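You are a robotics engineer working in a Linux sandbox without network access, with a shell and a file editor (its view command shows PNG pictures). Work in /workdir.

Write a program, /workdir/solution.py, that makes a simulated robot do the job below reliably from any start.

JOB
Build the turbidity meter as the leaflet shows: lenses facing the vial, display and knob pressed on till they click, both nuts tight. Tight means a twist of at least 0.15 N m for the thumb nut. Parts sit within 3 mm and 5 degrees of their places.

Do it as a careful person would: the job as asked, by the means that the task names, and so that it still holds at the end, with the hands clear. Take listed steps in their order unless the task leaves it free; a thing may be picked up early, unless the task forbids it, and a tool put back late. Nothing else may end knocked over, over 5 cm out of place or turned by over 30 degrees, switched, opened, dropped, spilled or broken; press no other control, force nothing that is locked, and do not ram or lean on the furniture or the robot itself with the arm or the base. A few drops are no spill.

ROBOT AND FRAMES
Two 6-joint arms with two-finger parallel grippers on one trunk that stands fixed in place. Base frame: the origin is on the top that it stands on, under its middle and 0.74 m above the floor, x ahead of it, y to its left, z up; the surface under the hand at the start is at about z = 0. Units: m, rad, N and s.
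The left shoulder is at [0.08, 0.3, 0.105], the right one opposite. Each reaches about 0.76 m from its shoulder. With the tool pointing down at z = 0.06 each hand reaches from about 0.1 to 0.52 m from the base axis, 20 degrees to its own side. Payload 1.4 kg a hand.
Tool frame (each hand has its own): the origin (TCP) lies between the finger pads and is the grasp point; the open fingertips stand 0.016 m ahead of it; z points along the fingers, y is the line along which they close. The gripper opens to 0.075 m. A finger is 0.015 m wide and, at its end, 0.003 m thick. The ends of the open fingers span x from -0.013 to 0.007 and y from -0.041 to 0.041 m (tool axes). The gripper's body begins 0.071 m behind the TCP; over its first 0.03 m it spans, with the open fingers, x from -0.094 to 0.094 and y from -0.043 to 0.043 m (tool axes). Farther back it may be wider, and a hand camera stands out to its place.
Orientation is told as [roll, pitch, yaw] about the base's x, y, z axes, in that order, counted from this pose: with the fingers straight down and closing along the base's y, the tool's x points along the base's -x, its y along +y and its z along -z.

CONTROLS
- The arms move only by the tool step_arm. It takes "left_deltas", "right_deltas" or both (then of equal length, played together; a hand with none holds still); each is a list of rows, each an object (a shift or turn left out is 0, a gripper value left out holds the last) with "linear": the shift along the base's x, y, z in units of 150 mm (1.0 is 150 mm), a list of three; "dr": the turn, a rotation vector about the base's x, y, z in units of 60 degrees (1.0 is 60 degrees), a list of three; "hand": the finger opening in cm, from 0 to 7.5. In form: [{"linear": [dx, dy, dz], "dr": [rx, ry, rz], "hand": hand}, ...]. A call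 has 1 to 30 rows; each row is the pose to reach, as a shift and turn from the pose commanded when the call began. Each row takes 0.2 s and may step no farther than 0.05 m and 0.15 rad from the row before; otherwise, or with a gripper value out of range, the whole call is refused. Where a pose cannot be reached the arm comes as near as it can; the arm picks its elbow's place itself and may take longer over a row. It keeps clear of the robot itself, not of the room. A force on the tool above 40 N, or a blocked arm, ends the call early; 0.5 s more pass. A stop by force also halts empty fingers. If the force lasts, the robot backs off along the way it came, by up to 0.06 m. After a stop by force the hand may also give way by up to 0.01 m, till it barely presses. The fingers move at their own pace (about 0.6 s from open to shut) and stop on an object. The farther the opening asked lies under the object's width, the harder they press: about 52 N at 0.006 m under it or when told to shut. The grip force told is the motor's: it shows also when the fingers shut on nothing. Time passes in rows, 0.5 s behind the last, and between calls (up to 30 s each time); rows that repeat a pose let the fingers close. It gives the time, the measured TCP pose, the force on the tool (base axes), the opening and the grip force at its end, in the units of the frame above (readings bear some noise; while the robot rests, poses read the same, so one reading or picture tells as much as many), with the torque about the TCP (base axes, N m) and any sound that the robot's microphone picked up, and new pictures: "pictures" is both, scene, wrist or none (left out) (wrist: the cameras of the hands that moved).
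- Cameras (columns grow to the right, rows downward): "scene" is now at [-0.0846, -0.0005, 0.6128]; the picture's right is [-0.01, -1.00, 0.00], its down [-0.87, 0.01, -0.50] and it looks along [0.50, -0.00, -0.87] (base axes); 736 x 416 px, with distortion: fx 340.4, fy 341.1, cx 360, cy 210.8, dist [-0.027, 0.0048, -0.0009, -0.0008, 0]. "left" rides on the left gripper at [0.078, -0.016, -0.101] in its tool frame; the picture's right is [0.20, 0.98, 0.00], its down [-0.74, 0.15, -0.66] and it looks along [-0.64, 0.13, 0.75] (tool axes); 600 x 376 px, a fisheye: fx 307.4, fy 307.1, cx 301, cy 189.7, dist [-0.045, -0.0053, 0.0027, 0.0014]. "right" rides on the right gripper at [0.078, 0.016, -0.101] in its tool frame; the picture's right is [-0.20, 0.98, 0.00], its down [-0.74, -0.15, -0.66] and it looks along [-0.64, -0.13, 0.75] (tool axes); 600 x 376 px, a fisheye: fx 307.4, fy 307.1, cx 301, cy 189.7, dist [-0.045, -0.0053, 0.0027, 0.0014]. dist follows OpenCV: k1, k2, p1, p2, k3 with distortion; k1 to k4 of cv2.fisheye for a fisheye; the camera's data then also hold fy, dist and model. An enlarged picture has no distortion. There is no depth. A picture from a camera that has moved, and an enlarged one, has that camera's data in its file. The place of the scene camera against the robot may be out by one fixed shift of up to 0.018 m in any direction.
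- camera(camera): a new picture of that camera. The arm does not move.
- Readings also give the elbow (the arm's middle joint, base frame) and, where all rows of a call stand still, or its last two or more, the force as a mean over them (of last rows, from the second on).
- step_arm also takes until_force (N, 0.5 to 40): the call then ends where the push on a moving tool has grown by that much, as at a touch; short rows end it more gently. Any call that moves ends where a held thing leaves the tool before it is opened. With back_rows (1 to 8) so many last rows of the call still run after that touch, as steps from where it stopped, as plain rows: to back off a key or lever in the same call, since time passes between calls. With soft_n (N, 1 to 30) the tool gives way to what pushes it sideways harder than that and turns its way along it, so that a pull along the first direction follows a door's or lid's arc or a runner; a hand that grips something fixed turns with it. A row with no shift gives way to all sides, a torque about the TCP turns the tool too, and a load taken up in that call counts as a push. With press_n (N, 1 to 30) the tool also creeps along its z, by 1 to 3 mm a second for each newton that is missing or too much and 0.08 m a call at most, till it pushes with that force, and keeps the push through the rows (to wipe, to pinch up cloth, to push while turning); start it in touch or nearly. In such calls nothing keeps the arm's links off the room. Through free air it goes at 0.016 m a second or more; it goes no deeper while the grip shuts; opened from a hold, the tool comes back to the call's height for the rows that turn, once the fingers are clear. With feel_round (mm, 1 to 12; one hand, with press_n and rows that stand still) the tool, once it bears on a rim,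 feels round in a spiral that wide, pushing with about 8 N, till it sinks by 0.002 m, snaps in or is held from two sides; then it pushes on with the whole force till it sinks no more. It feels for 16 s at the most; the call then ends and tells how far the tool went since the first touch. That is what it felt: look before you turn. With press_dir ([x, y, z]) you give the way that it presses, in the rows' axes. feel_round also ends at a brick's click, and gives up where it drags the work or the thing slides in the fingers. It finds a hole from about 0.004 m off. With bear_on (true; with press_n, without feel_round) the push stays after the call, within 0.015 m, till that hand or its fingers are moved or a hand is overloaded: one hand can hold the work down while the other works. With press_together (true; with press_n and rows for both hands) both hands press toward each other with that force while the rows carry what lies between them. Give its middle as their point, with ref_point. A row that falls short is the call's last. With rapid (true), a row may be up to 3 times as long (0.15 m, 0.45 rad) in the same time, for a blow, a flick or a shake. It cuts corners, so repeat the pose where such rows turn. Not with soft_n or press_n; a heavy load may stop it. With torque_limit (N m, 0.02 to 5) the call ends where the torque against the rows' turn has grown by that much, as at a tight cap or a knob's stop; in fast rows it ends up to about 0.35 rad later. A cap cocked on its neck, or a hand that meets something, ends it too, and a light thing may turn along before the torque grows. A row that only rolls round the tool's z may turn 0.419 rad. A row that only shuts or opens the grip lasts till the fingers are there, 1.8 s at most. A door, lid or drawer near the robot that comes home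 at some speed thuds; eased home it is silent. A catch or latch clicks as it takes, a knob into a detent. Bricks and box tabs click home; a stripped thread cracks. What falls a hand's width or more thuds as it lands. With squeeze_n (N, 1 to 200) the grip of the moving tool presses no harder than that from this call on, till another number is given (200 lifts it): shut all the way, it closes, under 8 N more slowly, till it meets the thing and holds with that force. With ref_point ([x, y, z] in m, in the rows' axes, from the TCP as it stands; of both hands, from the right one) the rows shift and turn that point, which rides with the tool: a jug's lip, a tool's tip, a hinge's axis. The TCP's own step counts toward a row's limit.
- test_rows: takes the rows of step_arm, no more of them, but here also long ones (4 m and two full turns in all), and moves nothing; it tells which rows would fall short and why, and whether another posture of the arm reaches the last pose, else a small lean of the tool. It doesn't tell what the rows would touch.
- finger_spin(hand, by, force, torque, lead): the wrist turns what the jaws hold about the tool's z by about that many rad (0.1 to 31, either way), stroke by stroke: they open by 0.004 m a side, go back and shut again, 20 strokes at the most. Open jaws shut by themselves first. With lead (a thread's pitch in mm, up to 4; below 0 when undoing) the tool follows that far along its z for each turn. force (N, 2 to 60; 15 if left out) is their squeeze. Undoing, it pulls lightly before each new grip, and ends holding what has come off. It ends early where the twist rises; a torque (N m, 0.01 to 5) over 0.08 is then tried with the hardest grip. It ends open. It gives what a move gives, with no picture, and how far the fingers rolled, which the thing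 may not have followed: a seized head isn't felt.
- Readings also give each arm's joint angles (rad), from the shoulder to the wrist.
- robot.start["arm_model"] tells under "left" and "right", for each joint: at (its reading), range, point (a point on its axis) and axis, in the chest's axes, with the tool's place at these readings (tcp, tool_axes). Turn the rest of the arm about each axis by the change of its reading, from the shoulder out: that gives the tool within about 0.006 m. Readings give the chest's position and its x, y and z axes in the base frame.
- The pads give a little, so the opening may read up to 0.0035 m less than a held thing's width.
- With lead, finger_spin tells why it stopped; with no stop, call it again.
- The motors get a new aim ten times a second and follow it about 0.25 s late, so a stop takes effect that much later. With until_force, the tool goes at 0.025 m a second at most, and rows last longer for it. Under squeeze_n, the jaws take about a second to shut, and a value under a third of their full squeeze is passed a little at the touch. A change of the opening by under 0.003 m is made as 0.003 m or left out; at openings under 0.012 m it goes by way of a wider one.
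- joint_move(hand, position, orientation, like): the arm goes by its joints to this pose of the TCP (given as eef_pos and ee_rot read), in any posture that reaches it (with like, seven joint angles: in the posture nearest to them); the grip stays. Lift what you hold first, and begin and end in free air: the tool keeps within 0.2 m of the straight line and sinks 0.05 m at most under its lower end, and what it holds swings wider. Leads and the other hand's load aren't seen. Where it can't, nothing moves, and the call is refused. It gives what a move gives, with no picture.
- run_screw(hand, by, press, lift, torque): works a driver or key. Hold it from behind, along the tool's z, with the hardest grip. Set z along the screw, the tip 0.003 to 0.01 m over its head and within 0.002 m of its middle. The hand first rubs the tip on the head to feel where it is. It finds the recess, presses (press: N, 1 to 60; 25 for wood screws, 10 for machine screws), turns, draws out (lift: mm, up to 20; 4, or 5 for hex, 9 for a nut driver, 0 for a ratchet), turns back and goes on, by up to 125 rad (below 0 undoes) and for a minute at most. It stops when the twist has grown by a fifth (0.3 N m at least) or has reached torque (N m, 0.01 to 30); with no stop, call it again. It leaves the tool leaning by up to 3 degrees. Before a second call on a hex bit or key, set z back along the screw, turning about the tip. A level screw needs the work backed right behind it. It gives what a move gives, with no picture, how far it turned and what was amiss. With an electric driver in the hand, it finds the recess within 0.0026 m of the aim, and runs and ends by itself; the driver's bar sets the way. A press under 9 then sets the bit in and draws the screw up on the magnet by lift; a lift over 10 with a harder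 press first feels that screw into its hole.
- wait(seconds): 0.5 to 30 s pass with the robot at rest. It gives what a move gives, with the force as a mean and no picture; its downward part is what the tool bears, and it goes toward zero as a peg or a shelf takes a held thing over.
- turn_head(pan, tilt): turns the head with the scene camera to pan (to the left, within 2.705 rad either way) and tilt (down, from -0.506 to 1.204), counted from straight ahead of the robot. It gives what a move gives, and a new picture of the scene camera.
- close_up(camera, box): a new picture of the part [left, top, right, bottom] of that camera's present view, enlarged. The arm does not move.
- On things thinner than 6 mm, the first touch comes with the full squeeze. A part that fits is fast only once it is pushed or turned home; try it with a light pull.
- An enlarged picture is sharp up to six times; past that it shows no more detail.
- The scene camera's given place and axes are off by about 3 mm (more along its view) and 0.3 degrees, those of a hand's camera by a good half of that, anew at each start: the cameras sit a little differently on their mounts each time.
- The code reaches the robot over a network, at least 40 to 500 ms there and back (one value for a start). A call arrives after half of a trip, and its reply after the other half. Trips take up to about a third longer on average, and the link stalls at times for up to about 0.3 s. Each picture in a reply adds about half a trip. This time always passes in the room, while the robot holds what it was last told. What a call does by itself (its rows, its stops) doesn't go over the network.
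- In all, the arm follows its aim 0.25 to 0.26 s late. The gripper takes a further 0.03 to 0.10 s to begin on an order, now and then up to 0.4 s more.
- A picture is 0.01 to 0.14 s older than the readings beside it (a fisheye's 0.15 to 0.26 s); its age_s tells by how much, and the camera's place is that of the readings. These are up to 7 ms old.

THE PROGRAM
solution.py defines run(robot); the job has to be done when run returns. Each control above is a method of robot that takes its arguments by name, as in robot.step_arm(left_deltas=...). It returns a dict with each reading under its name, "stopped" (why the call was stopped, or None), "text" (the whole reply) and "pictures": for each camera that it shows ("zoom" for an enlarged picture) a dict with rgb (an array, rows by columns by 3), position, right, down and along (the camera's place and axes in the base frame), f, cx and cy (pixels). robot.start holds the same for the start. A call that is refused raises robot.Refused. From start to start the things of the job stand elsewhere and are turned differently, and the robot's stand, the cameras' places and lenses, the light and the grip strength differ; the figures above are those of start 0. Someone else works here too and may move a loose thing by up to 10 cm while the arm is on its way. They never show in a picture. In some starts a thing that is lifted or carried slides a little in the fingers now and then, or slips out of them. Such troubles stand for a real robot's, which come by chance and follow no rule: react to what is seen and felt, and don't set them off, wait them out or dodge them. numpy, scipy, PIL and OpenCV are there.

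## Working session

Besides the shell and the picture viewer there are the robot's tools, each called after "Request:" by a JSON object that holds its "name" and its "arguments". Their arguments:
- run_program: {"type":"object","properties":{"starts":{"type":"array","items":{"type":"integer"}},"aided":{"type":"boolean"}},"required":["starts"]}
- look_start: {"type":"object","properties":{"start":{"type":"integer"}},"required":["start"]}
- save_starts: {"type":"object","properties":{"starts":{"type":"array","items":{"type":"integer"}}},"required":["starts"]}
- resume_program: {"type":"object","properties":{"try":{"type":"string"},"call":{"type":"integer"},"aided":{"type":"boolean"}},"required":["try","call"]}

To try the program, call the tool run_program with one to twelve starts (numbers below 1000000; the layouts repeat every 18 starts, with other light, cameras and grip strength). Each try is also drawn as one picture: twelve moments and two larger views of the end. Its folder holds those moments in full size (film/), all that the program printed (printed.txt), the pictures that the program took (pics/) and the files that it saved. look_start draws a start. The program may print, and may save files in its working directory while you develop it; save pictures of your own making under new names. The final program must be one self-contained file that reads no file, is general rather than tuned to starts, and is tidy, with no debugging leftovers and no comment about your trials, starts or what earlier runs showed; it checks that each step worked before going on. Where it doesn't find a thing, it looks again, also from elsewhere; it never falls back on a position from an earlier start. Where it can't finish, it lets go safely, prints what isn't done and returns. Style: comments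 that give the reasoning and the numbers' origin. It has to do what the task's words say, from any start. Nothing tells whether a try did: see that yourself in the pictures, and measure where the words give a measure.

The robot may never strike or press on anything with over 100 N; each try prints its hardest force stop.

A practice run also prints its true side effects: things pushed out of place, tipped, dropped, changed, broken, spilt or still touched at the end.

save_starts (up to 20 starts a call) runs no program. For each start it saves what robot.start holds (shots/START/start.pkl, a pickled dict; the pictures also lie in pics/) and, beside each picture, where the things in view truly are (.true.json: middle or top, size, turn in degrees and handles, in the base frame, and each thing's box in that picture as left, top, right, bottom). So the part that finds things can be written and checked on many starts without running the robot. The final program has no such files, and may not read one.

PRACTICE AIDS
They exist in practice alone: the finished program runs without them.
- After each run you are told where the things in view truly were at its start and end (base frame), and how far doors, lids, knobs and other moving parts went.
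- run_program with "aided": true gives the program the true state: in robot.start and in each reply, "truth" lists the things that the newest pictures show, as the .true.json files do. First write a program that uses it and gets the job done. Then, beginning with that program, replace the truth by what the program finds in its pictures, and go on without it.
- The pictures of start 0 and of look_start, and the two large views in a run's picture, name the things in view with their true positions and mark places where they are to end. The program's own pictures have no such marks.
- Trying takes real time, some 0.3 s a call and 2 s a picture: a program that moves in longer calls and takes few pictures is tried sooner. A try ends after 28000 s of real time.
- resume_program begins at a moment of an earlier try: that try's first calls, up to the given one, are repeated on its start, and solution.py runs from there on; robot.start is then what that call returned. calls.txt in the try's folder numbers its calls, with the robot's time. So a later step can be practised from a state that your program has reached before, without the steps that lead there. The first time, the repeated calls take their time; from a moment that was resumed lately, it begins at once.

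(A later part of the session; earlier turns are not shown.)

Request:
{"name": "run_program", "arguments": {"starts": [8,10], "aided": true}}

```text
start 8: the program ran to its end; ended at 444 s after 225 calls; force stops 0; side effects: none; picture: runs/010_start8/film.png
truly, at the start (base frame, m): meter chassis middle [0.201, -0.05, 0.032], turned 162.0 degrees; optics block middle [0.267, 0.132, 0.01], turned 166.0 degrees; lamp card middle [0.475, 0.135, 0.017], turned -76.0 degrees; beam sensor card middle [0.377, 0.275, 0.017], turned -88.0 degrees; scatter sensor card middle [0.23, 0.192, 0.017], turned -56.0 degrees; main board middle [0.368, -0.294, 0.025], turned 154.0 degrees; battery pack middle [0.36, 0.147, 0.011], turned -64.0 degrees; meter cover middle [0.388, 0.006, 0.023], turned -100.0 degrees; measuring vial middle [0.292, 0.301, 0.031], turned -11.0 degrees; light hood middle [0.259, 0.378, 0.017], turned 137.0 degrees; display module middle [0.169, 0.076, 0.007], turned -9.0 degrees; thumb nut middle [0.283, 0.061, 0.009], turned 139.0 degrees; thumb nut middle [0.433, -0.147, 0.009], turned 131.0 degrees; reading knob middle [0.303, -0.171, 0.009], turned 5.0 degrees; knurled rotor nut middle [0.37, -0.455, 0.007], turned 90.0 degrees; rotor plate middle [0.28, -0.47, 0.004], turned -95.0 degrees
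truly, at the end (base frame, m): meter chassis middle [0.201, -0.05, 0.032], turned 162.0 degrees; optics block middle [0.247, -0.065, 0.022], turned 162.0 degrees; lamp card middle [0.269, -0.066, 0.032], turned -108.0 degrees; beam sensor card middle [0.23, -0.048, 0.039], turned 72.0 degrees; scatter sensor card middle [0.242, -0.079, 0.032], turned 162.0 degrees; main board middle [0.184, -0.044, 0.037], turned 162.0 degrees; battery pack middle [0.136, -0.028, 0.023], turned -18.0 degrees; meter cover middle [0.388, 0.006, 0.023], turned -100.0 degrees; measuring vial middle [0.292, 0.301, 0.031], turned -11.0 degrees; light hood middle [0.259, 0.378, 0.017], turned 137.0 degrees; display module middle [0.135, 0.036, 0.007], turned -4.0 degrees; thumb nut middle [0.283, 0.061, 0.009], turned 139.0 degrees; thumb nut middle [0.433, -0.147, 0.009], turned 131.0 degrees; reading knob middle [0.303, -0.171, 0.009], turned 5.0 degrees; pump rotor middle [0.275, -0.56, 0.016], turned -84.0 degrees; rotor plate middle [0.28, -0.47, 0.004], turned -95.0 degrees

start 10: the program ran to its end; ended at 295 s after 161 calls; force stops 0; side effects: none; picture: runs/010_start10/film.png
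truly, at the start (base frame, m): meter chassis middle [0.169, -0.074, 0.032], turned 3.0 degrees; optics block middle [0.117, 0.032, 0.01], turned 27.0 degrees; lamp card middle [0.233, 0.156, 0.017], turned -53.0 degrees; beam sensor card middle [0.335, 0.15, 0.017], turned -73.0 degrees; scatter sensor card middle [0.206, 0.213, 0.017], turned -89.0 degrees; main board middle [0.312, -0.214, 0.025], turned -29.0 degrees; battery pack middle [0.266, 0.21, 0.011], turned 102.0 degrees; meter cover middle [0.358, -0.02, 0.023], turned -99.0 degrees; measuring vial middle [0.412, 0.137, 0.031], turned 51.0 degrees; light hood middle [0.267, 0.102, 0.017], turned 115.0 degrees; display module middle [0.274, -0.289, 0.007], turned 154.0 degrees; thumb nut middle [0.211, -0.287, 0.009], turned 168.0 degrees; thumb nut middle [0.204, -0.368, 0.009], turned 52.0 degrees; reading knob middle [0.127, -0.257, 0.009], turned 72.0 degrees; knurled rotor nut middle [0.32, -0.505, 0.007], turned 90.0 degrees; meter leaflet middle [0.572, -0.084, 0.133], turned -91.0 degrees
truly, at the end (base frame, m): meter chassis middle [0.169, -0.074, 0.032], turned 3.0 degrees; optics block middle [0.121, -0.076, 0.022], turned 3.0 degrees; lamp card middle [0.1, -0.079, 0.039], turned 93.0 degrees; beam sensor card middle [0.142, -0.082, 0.032], turned -86.0 degrees; scatter sensor card middle [0.12, -0.061, 0.032], turned 2.0 degrees; main board middle [0.369, -0.242, 0.025], turned -30.0 degrees; battery pack middle [0.237, -0.07, 0.023], turned -177.0 degrees; meter cover middle [0.358, -0.02, 0.023], turned -99.0 degrees; measuring vial middle [0.412, 0.137, 0.031], turned 51.0 degrees; light hood middle [0.267, 0.102, 0.017], turned 115.0 degrees; display module middle [0.274, -0.289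, 0.007], turned 154.0 degrees; thumb nut middle [0.211, -0.287, 0.009], turned 168.0 degrees; thumb nut middle [0.204, -0.368, 0.009], turned 52.0 degrees; reading knob middle [0.127, -0.257, 0.009], turned 72.0 degrees; rotor plate middle [0.23, -0.52, 0.004], turned -95.0 degrees; pump rotor middle [0.225, -0.61, 0.016], turned -84.0 degrees
```

```bash
cd /workdir; for s in 8 10; do echo START $s; grep -E "=====|OVER|SEATED|TEXT|KEYS|Trouble:|Error|press_n" runs/010_start$s/log.txt | cut -c1-230; done
```

```text
START 8
===== block left
  OVER before [ 3.21  0.31  7.03  0.07 -0.13  0.07]
  OVER touch [1.6  1.36 4.83 0.28 0.38 0.17] entry 4.5
#34 t=79 step l n=3 [241.  -74.   45.9] F [2.5 1.  9.9] Tz -0.01 w 45.0 52.3 {'press_n': 10, 'feel_round': 4, 'press_dir': [0, 0, -1]} 
      TEXT the left tool went since the first touch: [0.0012, -0.0009, -0.0032]
      KEYS {'the left tool went since the first touch': [0.0012, -0.0009, -0.0032]}
  OVER felt [ 1.66  3.06  0.7  -0.18  0.55 -0.11]
#35 t=81 step l n=5 [241.  -73.9  45.8] F [1.8 1.8 9.9] Tz -0.05 w 45.0 52.0 {'press_n': 8, 'press_dir': [0, 0, -1]} 
  OVER pressed [ 1.75  2.99  0.62 -0.12  0.43 -0.11]
   SEATED block [ 1.81  0.24  1.79  0.81 -4.6  -0.1 ]
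===== lamp left
  OVER before [-2.22 -0.46 19.35 -0.06 -0.01  0.02]
  OVER touch [-2.5   0.42 15.26  0.04  0.06  0.02] entry 16
#66 t=128 step l n=3 [262.4 -71.   62. ] F [ 0.3  0.5 -0.8] Tz 0.01 w 18.7 53.1 {'press_n': 10, 'feel_round': 4, 'press_dir': [0, 0, -1]} stopped in row 3 (left hand): it sank and bears again, or is held from two sides; the comman
      TEXT the left tool went since the first touch: [-0.0025, 0.0034, -0.0149] | stopped in row 3 (left hand): it sank and bears again, or is held from two sides; the commanded pose is now the measured one
      KEYS {'stopped in row 3 (left hand)': 'it sank and bears again, or is held from two sides; the commanded pose is now the measured one', 'the left tool went since the first touch': [-0.0025, 0.0034, -0.0149]}
  OVER felt [ 2.78 -0.87  0.66  0.41 -0.76  0.15]
#67 t=130 step l n=5 [262.6 -71.4  60.6] F [ 1.3 -1.8  4.8] Tz -0.02 w 18.7 52.9 {'press_n': 8, 'press_dir': [0, 0, -1]} 
  OVER pressed [ 2.12 -0.31 -0.78  0.79 -0.28  0.14]
   SEATED lamp [ 1.6  -0.15 -0.22  0.02 -4.57  0.5 ]
===== beam left
  OVER before [-0.97 -0.53 21.01 -0.51 -0.15 -0.03]
  OVER touch [-1.38 -0.61 20.48 -0.46 -0.13 -0.03] entry 16
#97 t=193 step l n=3 [223.  -66.8  70.4] F [0.  0.2 9.3] Tz 0.0 w 6.8 54.0 {'press_n': 10, 'feel_round': 4, 'press_dir': [0, 0, -1]} 
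      TEXT the left tool went since the first touch: [0.001, -0.0032, -0.0047]
      KEYS {'the left tool went since the first touch': [0.001, -0.0032, -0.0047]}
  OVER felt [-3.43  4.48 15.49  0.96  3.13 -0.3 ]
  OVER down [-3.99  3.4  14.25  1.15  2.46 -0.4 ]
#99 t=197 step l n=5 [224.4 -65.8  69.4] F [-1.2  1.5 11.8] Tz 0.03 w 6.8 53.1 {'press_n': 8, 'press_dir': [0, 0, -1]} 
  OVER pressed [-3.92  3.15 14.58  0.86  2.19 -0.35]
   SEATED beam [-2.55 -1.54 -1.67  0.44  3.91 -5.9 ]
===== scatter left
  OVER before [-3.12 -0.22 20.22  0.34  0.16 -0.16]
  OVER touch [-1.77  0.38 16.8   0.51  0.45 -0.21] entry 16
#134 t=265 step l n=3 [240.4 -87.1  70.9] F [ 0.4 -1.2 10.3] Tz 0.02 w 18.7 53.4 {'press_n': 10, 'feel_round': 4, 'press_dir': [0, 0, -1]} 
      TEXT the left tool went since the first touch: [0.0004, 0.0, -0.0005]
      KEYS {'the left tool went since the first touch': [0.0004, 0.0, -0.0005]}
  OVER felt [-3.48  0.4  15.19  0.93  3.18 -0.52]
  OVER down [-4.02 -0.21 14.34  0.34  2.07  0.05]
#136 t=269 step l n=5 [241.7 -87.2  70.1] F [-1.1  3.  11.6] Tz 0.03 w 18.7 53.0 {'press_n': 8, 'press_dir': [0, 0, -1]} 
  OVER pressed [-4.13 -0.25 14.52  0.35  2.07  0.05]
      TEXT left hand out of reach, approached as far as the arm can: row 1 (row 1: the arm can't take that pose from this posture; short by 0.0 m and 0.052 rad)
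      KEYS {'left hand out of reach, approached as far as the arm can': "row 1 (row 1: the arm can't take that pose from this posture; short by 0.0 m and 0.052 rad)"}
   SEATED scatter [-0.15 -0.82  0.6  -0.61  0.63  0.31]
===== battery left
  OVER before [-0.58 -2.51  8.95 -0.05 -0.16 -0.16]
  OVER touch [-2.   -0.79  5.5   0.25 -0.04 -0.04] entry 7.2
#173 t=331 step l n=3 [135.7 -36.1  41.6] F [-0.4 -0.8  9.7] Tz -0.04 w 41.0 53.0 {'press_n': 10, 'feel_round': 4, 'press_dir': [0, 0, -1]} 
      TEXT the left tool went since the first touch: [0.0006, -0.0004, 0.0004]
      KEYS {'the left tool went since the first touch': [0.0006, -0.0004, 0.0004]}
  OVER felt [-1.55  0.06 -1.11  1.03 -1.43  0.86]
#174 t=333 step l n=5 [135.5 -36.1  41.6] F [0.7 0.1 9.3] Tz 0.01 w 41.0 53.3 {'press_n': 8, 'press_dir': [0, 0, -1]} 
  OVER pressed [-1.41  0.16 -1.13  1.15 -1.38  0.46]
   SEATED battery [-0.33 -0.   -0.77  0.11  0.7  -0.41]
===== board right
  OVER before [-1.59  0.12  7.27  0.08 -0.14  0.03]
  OVER touch [-2.49 -1.54  5.79 -0.37 -0.13  0.03] entry 4.5
#205 t=401 step r n=3 [186.5 -36.6  52.3] F [-2.2 -0.8  7.4] Tz -0.03 w 13.0 53.3 {'press_n': 10, 'feel_round': 4, 'press_dir': [0, 0, -1]} 
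      TEXT the right tool went since the first touch: [-0.0002, -0.0004, -0.0013]
      KEYS {'the right tool went since the first touch': [-0.0002, -0.0004, -0.0013]}
  OVER felt [-1.2  -2.39  4.04 -4.57 -3.37 -0.31]
  OVER down [-0.6  -2.35  3.57 -1.08 -0.49 -0.12]
#207 t=404 step r n=5 [184.4 -33.6  52.1] F [ 0.  -1.  10.1] Tz -0.02 w 13.0 52.9 {'press_n': 8, 'press_dir': [0, 0, -1]} 
  OVER pressed [-0.52 -2.31  3.78 -1.07 -0.49 -0.12]
   SEATED board [ 0.67  0.06  2.36  0.45  0.23 -0.59]
===== display right
<run_path>.Trouble: the display is not where it was
START 10
===== block right
  OVER before [-2.08  0.23  6.7  -0.04 -0.05 -0.17]
  OVER touch [-1.49  1.23  4.14  0.12 -0.11 -0.17] entry 4.5
#30 t=74 step r n=3 [112.7 -59.4  45.7] F [0.6 0.5 9.3] Tz -0.01 w 45.1 52.6 {'press_n': 10, 'feel_round': 4, 'press_dir': [0, 0, -1]} 
      TEXT the right tool went since the first touch: [0.0015, -0.0014, -0.0041]
      KEYS {'the right tool went since the first touch': [0.0015, -0.0014, -0.0041]}
  OVER felt [-0.21  0.55 -0.36  1.51 -1.34 -0.05]
#31 t=75 step r n=5 [112.8 -59.4  45.7] F [0.8 0.  8.9] Tz 0.0 w 45.1 53.0 {'press_n': 8, 'press_dir': [0, 0, -1]} 
  OVER pressed [-0.11  0.54 -0.36  1.51 -1.34 -0.05]
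   SEATED block [-0.51 -0.    0.75  0.12  0.48 -0.11]
===== lamp left
  OVER before [ 0.27 -1.79 18.5   0.13  0.31  0.03]
  OVER touch [ 0.07 -3.46 16.49 -0.27  0.19 -0.08] entry 16
#61 t=146 step l n=3 [  87.8 -103.6   79.7] F [ 0.7 -1.7  9.5] Tz -0.02 w 18.7 52.7 {'press_n': 10, 'feel_round': 4, 'press_dir': [0, 0, -1]} 
      TEXT the left tool went since the first touch: [0.0004, -0.0002, -0.0006]
      KEYS {'the left tool went since the first touch': [0.0004, -0.0002, -0.0006]}
  OVER felt [-1.37 -5.41 14.4  -4.2   2.21  0.15]
  OVER down [-2.74 -5.06 13.12 -2.12  1.05  0.1 ]
#63 t=150 step l n=5 [  85.4 -104.8   78. ] F [-0.7  2.7 11.6] Tz -0.05 w 18.7 52.9 {'press_n': 8, 'press_dir': [0, 0, -1]} 
  OVER pressed [-2.55 -5.03 13.45 -2.06  0.95  0.09]
   SEATED lamp [-2.26 -1.51  2.03 -0.77 -3.45  0.76]
===== beam left
  OVER before [-1.91 -0.38 17.64 -0.1  -0.09 -0.12]
  OVER touch [-2.09 -0.13 15.75 -0.26 -0.22 -0.06] entry 16
#90 t=182 step l n=3 [126.5 -99.   61.4] F [-0.3  0.4 -1. ] Tz -0.01 w 19.0 52.9 {'press_n': 10, 'feel_round': 4, 'press_dir': [0, 0, -1]} stopped in row 3 (left hand): it sank and bears again, or is held from two sides; the comma
      TEXT the left tool went since the first touch: [0.0002, 0.0009, -0.0144] | stopped in row 3 (left hand): it sank and bears again, or is held from two sides; the commanded pose is now the measured one
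      KEYS {'stopped in row 3 (left hand)': 'it sank and bears again, or is held from two sides; the commanded pose is now the measured one', 'the left tool went since the first touch': [0.0002, 0.0009, -0.0144]}
  OVER felt [-0.66  0.31  0.85 -1.03 -0.61 -0.06]
#91 t=183 step l n=5 [126.3 -98.6  60.6] F [ 1.2 -0.7  4.8] Tz -0.01 w 19.0 53.1 {'press_n': 8, 'press_dir': [0, 0, -1]} 
  OVER pressed [-0.8   0.41 -0.2  -1.59 -0.7  -0.04]
   SEATED beam [-0.66  0.34  0.2   0.08  0.98  0.36]
===== scatter left
  OVER before [-1.05 -2.55 18.53 -0.07  0.24  0.22]
  OVER touch [-1.09 -1.26 15.18 -0.05  0.22 -0.07] entry 16
#118 t=223 step l n=3 [104.8 -79.2  60.4] F [ 0.1  0.3 -0.1] Tz -0.01 w 7.0 52.4 {'press_n': 10, 'feel_round': 4, 'press_dir': [0, 0, -1]} stopped in row 3 (left hand): it sank and bears again, or is held from two sides; the comma
      TEXT the left tool went since the first touch: [0.0004, 0.0012, -0.0147] | stopped in row 3 (left hand): it sank and bears again, or is held from two sides; the commanded pose is now the measured one
      KEYS {'stopped in row 3 (left hand)': 'it sank and bears again, or is held from two sides; the commanded pose is now the measured one', 'the left tool went since the first touch': [0.0004, 0.0012, -0.0147]}
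  OVER felt [-1.82  0.09  0.62 -0.04  0.31 -0.3 ]
#119 t=225 step l n=5 [104.7 -79.7  59.8] F [ 0.3 -1.9  6. ] Tz -0.02 w 7.0 53.4 {'press_n': 8, 'press_dir': [0, 0, -1]} 
  OVER pressed [-1.87 -0.53 -0.12 -0.31  0.23 -0.29]
   SEATED scatter [-0.98 -0.2   1.4  -0.26  0.13 -0.38]
===== battery left
  OVER before [ 1.1   2.7  10.1   0.08 -0.01 -0.06]
  OVER touch [ 1.4   2.53  5.26 -0.03 -0.13 -0.01] entry 7.2
  OVER down [ 1.59 -0.13  0.11 -0.7  -0.48  0.2 ]
#146 t=261 step l n=5 [228.8 -86.6  45.3] F [ 0.3 -1.7  5.7] Tz -0.03 w 40.8 53.3 {'press_n': 8, 'press_dir': [0, 0, -1]} 
  OVER pressed [ 2.15  0.12 -1.51 -1.04 -0.59  0.22]
   SEATED battery [ 0.74  0.5  -0.94 -0.28 -0.66 -0.37]
===== board right
<run_path>.Trouble: the board is not where it was
```

```bash
cd /workdir && ls && wc -l src/*.py dev/*.py && cat src/a_geometry.py src/b_solids.py
```

```text
__pycache__
dev
pics
runs
shots
solution.py
src
start0
  156 src/a_geometry.py
  193 src/b_solids.py
  118 src/c_parts.py
  153 src/d_fitting.py
  215 src/e_arms.py
  126 src/f_bench.py
  105 src/g_planning.py
   71 src/h_handling.py
   13 dev/calan.py
   29 dev/calan2.py
   14 dev/calan3.py
   32 dev/calfit.py
   29 dev/dv.py
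   58 dev/e1.py
   31 dev/e2.py
   78 dev/e3.py
   25 dev/ffit.py
   48 dev/ffit2.py
  101 dev/mfit.py
   17 dev/pal.py
   24 dev/rect.py
   12 dev/sheet.py
   13 dev/show.py
   53 dev/tail.py
   83 dev/xlib.py
 1797 total
import itertools

import cv2
import numpy as np
from scipy.spatial import ConvexHull
from scipy.spatial.transform import Rotation

cv2.setNumThreads(1)

# ----------------------------------------------------------------------------
# Geometry. Lengths are in mm and poses are 4 x 4 matrices. A small change of a
# pose is a 6-vector: a shift, and a turn about the pose's own origin, both in
# the parent's axes.
# ----------------------------------------------------------------------------

DEG = np.pi / 180
EYE = np.eye(4)
UP = np.array([0.0, 0.0, 1.0])


def pose(xyz=(0, 0, 0), turn=(0, 0, 0)):
    T = np.eye(4)
    T[:3, :3] = cv2.Rodrigues(np.array(turn, float))[0]
    T[:3, 3] = xyz
    return T


def upright(x=0.0, y=0.0, z=0.0, yaw=0.0):
    return pose((x, y, z), (0, 0, yaw))


def inverse(T):
    out = np.eye(4)
    out[:3, :3] = T[:3, :3].T
    out[:3, 3] = -T[:3, :3].T @ T[:3, 3]
    return out


def apply(T, points):
    return np.asarray(points, float) @ T[:3, :3].T + T[:3, 3]


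def changed(T, change):
    out = pose(T[:3, 3] + change[:3], change[3:])
    out[:3, :3] = out[:3, :3] @ T[:3, :3]
    return out


def difference(A, B):
    """The change that takes pose B to pose A."""
    turn = Rotation.from_matrix(A[:3, :3] @ B[:3, :3].T).as_rotvec()
    return np.r_[A[:3, 3] - B[:3, 3], turn]


def raised(T, height):
    return upright(z=height) @ T


def yaw_of(T):
    return np.arctan2(T[1, 0] - T[0, 1], T[0, 0] + T[1, 1])


def tilt_of(T):
    return np.arccos(np.clip(T[2, 2], -1, 1))


def wrap(angle):
    return (angle + np.pi) % (2 * np.pi) - np.pi


def norm(v):
    return np.linalg.norm(v, axis=-1)


def unit(v):
    return v / (norm(v)[..., None] + 1e-12)


def dot(a, b):
    return (a * b).sum(-1)


def skew(v):
    return np.array([[0, -v[2], v[1]], [v[2], 0, -v[0]], [-v[1], v[0], 0]])


def spread(shift, turn, axes=EYE):
    """Covariance of a pose from its deviations (mm, degrees) along the given axes."""
    S = np.kron(np.eye(2), axes[:3, :3]) * np.r_[np.ones(3) * shift, np.ones(3) * turn * DEG]
    return S @ S.T


def camera_pose(data):
    T = np.eye(4)
    axes = np.array([data['right'], data['down'], data['along']], float).T
    T[:3, :3] = Rotation.from_matrix(axes).as_matrix()
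    T[:3, 3] = 1000 * np.array(data['position'])
    return T


class Picture:
    """One picture with its lens; T is the camera's pose in the frame that is measured in."""

    def __init__(self, data, T):
        self.T = T
        self.rgb = np.asarray(data['rgb'])
        self.f = np.array([data['f'], data.get('fy', data['f'])])
        # Pixel centres lie half a pixel inside the picture's corner.
        self.centre = np.array([data['cx'], data['cy']]) - 0.5
        self.model = data.get('model')
        self.dist = data.get('dist')
        self.size = np.array(self.rgb.shape[1::-1])
        self.pyramid = {}

    @property
    def eye(self):
        return self.T[:3, 3]

    def project(self, points):
        q = (points - self.eye) @ self.T[:3, :3]
        if self.model == 'fisheye':
            r = norm(q[..., :2])[..., None] + 1e-9
            a = np.minimum(np.arctan2(r, q[..., 2:]), 1.5)
            x = q[..., :2] / r * a * np.polyval(np.r_[self.dist[::-1], 1], a * a)
        else:
            x = q[..., :2] / np.maximum(q[..., 2:], 1.0)
            if self.model:
                k1, k2, p1, p2 = self.dist[:4]
                r2 = np.minimum(dot(x, x), 4.0)[..., None]
                p = np.array([p2, p1])
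                x = x * (1 + k1 * r2 + k2 * r2 * r2 + 2 * dot(x, p)[..., None]) + r2 * p
        return x * self.f + self.centre

    def shows(self, pixels, margin=2):
        return np.all((pixels > margin) & (pixels < self.size - 1 - margin), -1)

    def pixel_size(self, point):
        return norm(point - self.eye) / self.f[0]

    def box_round(self, points, margin=4):
        """The close_up box that holds these points."""
        pixels = self.project(np.asarray(points))
        low = np.clip(pixels.min(0) - margin, 0, self.size - 20)
        high = np.clip(pixels.max(0) + margin, low + 20, self.size)
        return [int(v) for v in np.r_[low, high]]

    def colours(self, pixels, level=0):
        """Colours at these (rows, columns, 2) pixels, the picture halved `level` times."""
        if level not in self.pyramid:
            image = cv2.GaussianBlur(self.rgb.astype(np.float32), (0, 0), 0.7)
            for _ in range(level):
                image = cv2.pyrDown(image)
            self.pyramid[level] = image
        at = (pixels / 2 ** level).astype(np.float32)
        return cv2.remap(self.pyramid[level], at, None, cv2.INTER_LINEAR,
                         borderMode=cv2.BORDER_REPLICATE)


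# ----------------------------------------------------------------------------
# Solid models. A part is a few convex solids with holes. Rays cast at them tell
# which edges a camera sees and which colours to expect on either side.
# ----------------------------------------------------------------------------

DARK = 12.0  # added to grey levels before the logarithm, to keep grain in black parts small
TABLE = np.log(np.array([200.0, 162.0, 120.0]) + DARK)


class Solid:
    """`paint` is the colour of an upward face and of a wall, by a table of colour TABLE."""

    def __init__(self, paint, fillet=0.0, holes=(), traced=True):
        self.paint = np.log(np.array(paint, float) + DARK)
        self.fillet, self.holes, self.traced = fillet, holes, traced

    def hit(self, origin, rays):
        """Distance along each ray (inf for a miss) and the colour met there."""
        near, far, flat = self.span(origin, rays)
        colour = self.paint[1 - flat]
        for hole in self.holes:
            enter, leave, _ = hole.span(origin, rays)
            through = (enter - 0.05 <= near) & (near < leave)
            near = np.where(through, leave, near)
            colour[through] = hole.paint[1]
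        return np.where((near < far - 1e-3) & (near > 0), near, np.inf), colour


class Prism(Solid):
    """The convex hull of some corners."""

    def __init__(self, corners, paint, **more):
        super().__init__(paint, **more)
        self.corners = np.array(corners, float)
        planes = ConvexHull(self.corners).equations
        self.planes = planes[np.unique(planes.round(5), axis=0, return_index=True)[1]]

    def span(self, origin, rays):
        slope = rays @ self.planes[:, :3].T + 1e-12
        t = -(self.planes[:, :3] @ origin + self.planes[:, 3]) / slope
        enter = np.where(slope < 0, t, -np.inf)
        near, far = enter.max(1), np.where(slope > 0, t, np.inf).min(1)
        return np.where(near < far, near, np.inf), far, self.planes[enter.argmax(1), 2] > 0.7

    def distance(self, points):
        return (points @ self.planes[:, :3].T + self.planes[:, 3]).max(1)

    def edges(self, step):
        on = np.abs(self.corners @ self.planes[:, :3].T + self.planes[:, 3]) < 1e-3
        for i, j in itertools.combinations(range(len(self.corners)), 2):
            faces = self.planes[on[i] & on[j], :3]
            A, B = self.corners[i], self.corners[j]
            if len(faces) == 2 and norm(B - A) > 1.0:
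                n = max(1, round(norm(B - A) / step))
                # Corners are rounded, so the samples keep away from them.
                share = (np.arange(n) + 1) / (n + 1)
                yield A + np.outer(share, B - A), unit(B - A), faces[0], faces[1], self.fillet, 0


class Cylinder(Solid):
    """Stands on the origin of the frame T."""

    def __init__(self, T, radius, height, paint, **more):
        super().__init__(paint, **more)
        self.T, self.radius, self.height = T, radius, height
        self.corners = apply(T, [(radius * np.cos(a), radius * np.sin(a), z)
                                 for a in np.arange(8) * np.pi / 4 for z in (0, height)])

    def span(self, origin, rays):
        o, d = (origin - self.T[:3, 3]) @ self.T[:3, :3], rays @ self.T[:3, :3] + 1e-12
        a, b = dot(d[:, :2], d[:, :2]), d[:, :2] @ o[:2]
        square = b * b - a * (o[:2] @ o[:2] - self.radius ** 2)
        root = np.sqrt(np.maximum(square, 0))
        low, high = -o[2] / d[:, 2], (self.height - o[2]) / d[:, 2]
        cap, wall = np.minimum(low, high), (-b - root) / a
        near, far = np.maximum(cap, wall), np.minimum(np.maximum(low, high), (root - b) / a)
        return np.where((square > 0) & (near < far), near, np.inf), far, cap > wall

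    def distance(self, points):
        q = (points - self.T[:3, 3]) @ self.T[:3, :3]
        return np.maximum(norm(q[:, :2]) - self.radius, np.maximum(-q[:, 2], q[:, 2] - self.height))

    def edges(self, step):
        R = self.T[:3, :3]
        count = max(12, round(2 * np.pi * self.radius / step))
        angles = np.arange(count) * 2 * np.pi / count
        out = np.stack([np.cos(angles), np.sin(angles), 0 * angles], 1) @ R.T
        for z, side in ((self.height, 1), (0, -1)):
            rim = self.T[:3, 3] + z * R[:, 2] + self.radius * out
            yield rim, np.cross(R[:, 2], out), side * R[:, 2], out, self.fillet, 0
        # The wall is four upright edges, each rounded with the whole radius.
        n = int(self.height / step)
        axis = self.T[:3, 3] + np.outer((np.arange(n) + 1) / (n + 1) * self.height, R[:, 2])
        for i, j in itertools.product((1, -1), repeat=2):
            a, b = i * R[:, 0], j * R[:, 1]
            yield axis + self.radius * (a + b), R[:, 2], a, b, self.radius, 1


def box(x, y, length, width, z0, z1, paint, **more):
    corners = itertools.product((x - length / 2, x + length / 2),
                                (y - width / 2, y + width / 2), (z0, z1))
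    return Prism(list(corners), paint, **more)


def disc(x, y, diameter, z0, z1, paint, **more):
    return Cylinder(upright(x, y, z0), diameter / 2, z1 - z0, paint, **more)


class Shape:
    """The solids of one part, with points every `step` mm along their edges."""

    def __init__(self, solids, step):
        self.solids = solids
        self.corners = np.vstack([s.corners for s in solids])
        self.low, self.high = self.corners.min(0), self.corners.max(0)
        self.middle = (self.low + self.high) / 2
        self.reach = norm(self.corners - self.middle).max() + 1
        rows = [np.hstack([np.broadcast_to(column, (len(edge[0]), np.shape(column)[-1]))
                           for column in edge[:4] + ([edge[4]], [edge[5]], [piece is not solid])])
                for solid in solids for piece in (solid, *solid.holes) if piece.traced
                for edge in piece.edges(step)]
        self.samples = np.vstack(rows) if rows else np.zeros((0, 15))

    def edges_from(self, eye):
        """Per sample: the sharp edge, where its rounding shows, its way, if it faces the eye, and
        how vague it is: on a rounded crease, the light decides where the edge appears."""
        sharp, along, a, b = (self.samples[:, i:i + 3] for i in (0, 3, 6, 9))
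        fillet, wall, hollow = self.samples[:, 12:13], *(self.samples[:, 13:].T > 0)
        core = sharp - fillet * (a + b)
        sight = eye - core
        sight -= dot(sight, along)[:, None] * along
        # The ray that grazes a rounding touches it a little toward the eye.
        graze = fillet / norm(sight)[:, None]
        sight = unit(sight)
        fa, fb = dot(a, sight)[:, None], dot(b, sight)[:, None]
        outline = fa * fb < 0
        normal = np.where(outline, unit(np.abs(fb) * a + np.abs(fa) * b) + graze * sight, a + b)
        shown = core + fillet * unit(normal)
        facing = outline[:, 0] | (~wall & (hollow | (fa[:, 0] > 0)))
        vague = np.where(outline, 0, 0.5 * fillet)[:, 0]
        return np.where(wall[:, None], shown, sharp), shown, along, facing, vague


def cast(things, eye, rays):
    """Distance and colour that each ray meets among (shape, pose) pairs; else the table's."""
    depth, colour = np.full(len(rays), np.inf), np.tile(TABLE, (len(rays), 1))
    for shape, T in unpacked(things):
        origin, local = (eye - T[:3, 3]) @ T[:3, :3], rays @ T[:3, :3]
        to_middle = shape.middle - origin
        near = np.flatnonzero(to_middle @ to_middle - (local @ to_middle) ** 2 < shape.reach ** 2)
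        for solid in shape.solids if len(near) else ():
            t, paint = solid.hit(origin, local[near])
            first = t < depth[near]
            depth[near[first]], colour[near[first]] = t[first], paint[first]
    return depth, colour


class Group:
    """Several (shape, pose) pairs that move as one; it serves wherever a Shape does."""

    def __init__(self, members):
        self.members = members
        self.corners = np.vstack([apply(T, shape.corners) for shape, T in members])
        self.middle = (self.corners.min(0) + self.corners.max(0)) / 2
        self.reach = norm(self.corners - self.middle).max() + 1

    def edges_from(self, eye):
        parts = []
        for shape, T in self.members:
            sharp, shown, along, *rest = shape.edges_from(apply(inverse(T), eye))
            parts.append((apply(T, sharp), apply(T, shown), along @ T[:3, :3].T, *rest))
        return [np.concatenate(column) for column in zip(*parts)]


def unpacked(things):
    for shape, T in things:
        if isinstance(shape, Group):
            yield from unpacked((member, T @ place) for member, place in shape.members)
        else:
            yield shape, T


def clearance(points, things, far=40.0):
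    """The least distance from these points to the things, or `far` if that is less."""
    least = far
    for shape, T in unpacked(things):
        local = (points - T[:3, 3]) @ T[:3, :3]
        local = local[np.all((local > shape.low - least) & (local < shape.high + least), 1)]
        if len(local):
            least = max(0.0, min(least, *(solid.distance(local).min() for solid in shape.solids)))
    return least
```

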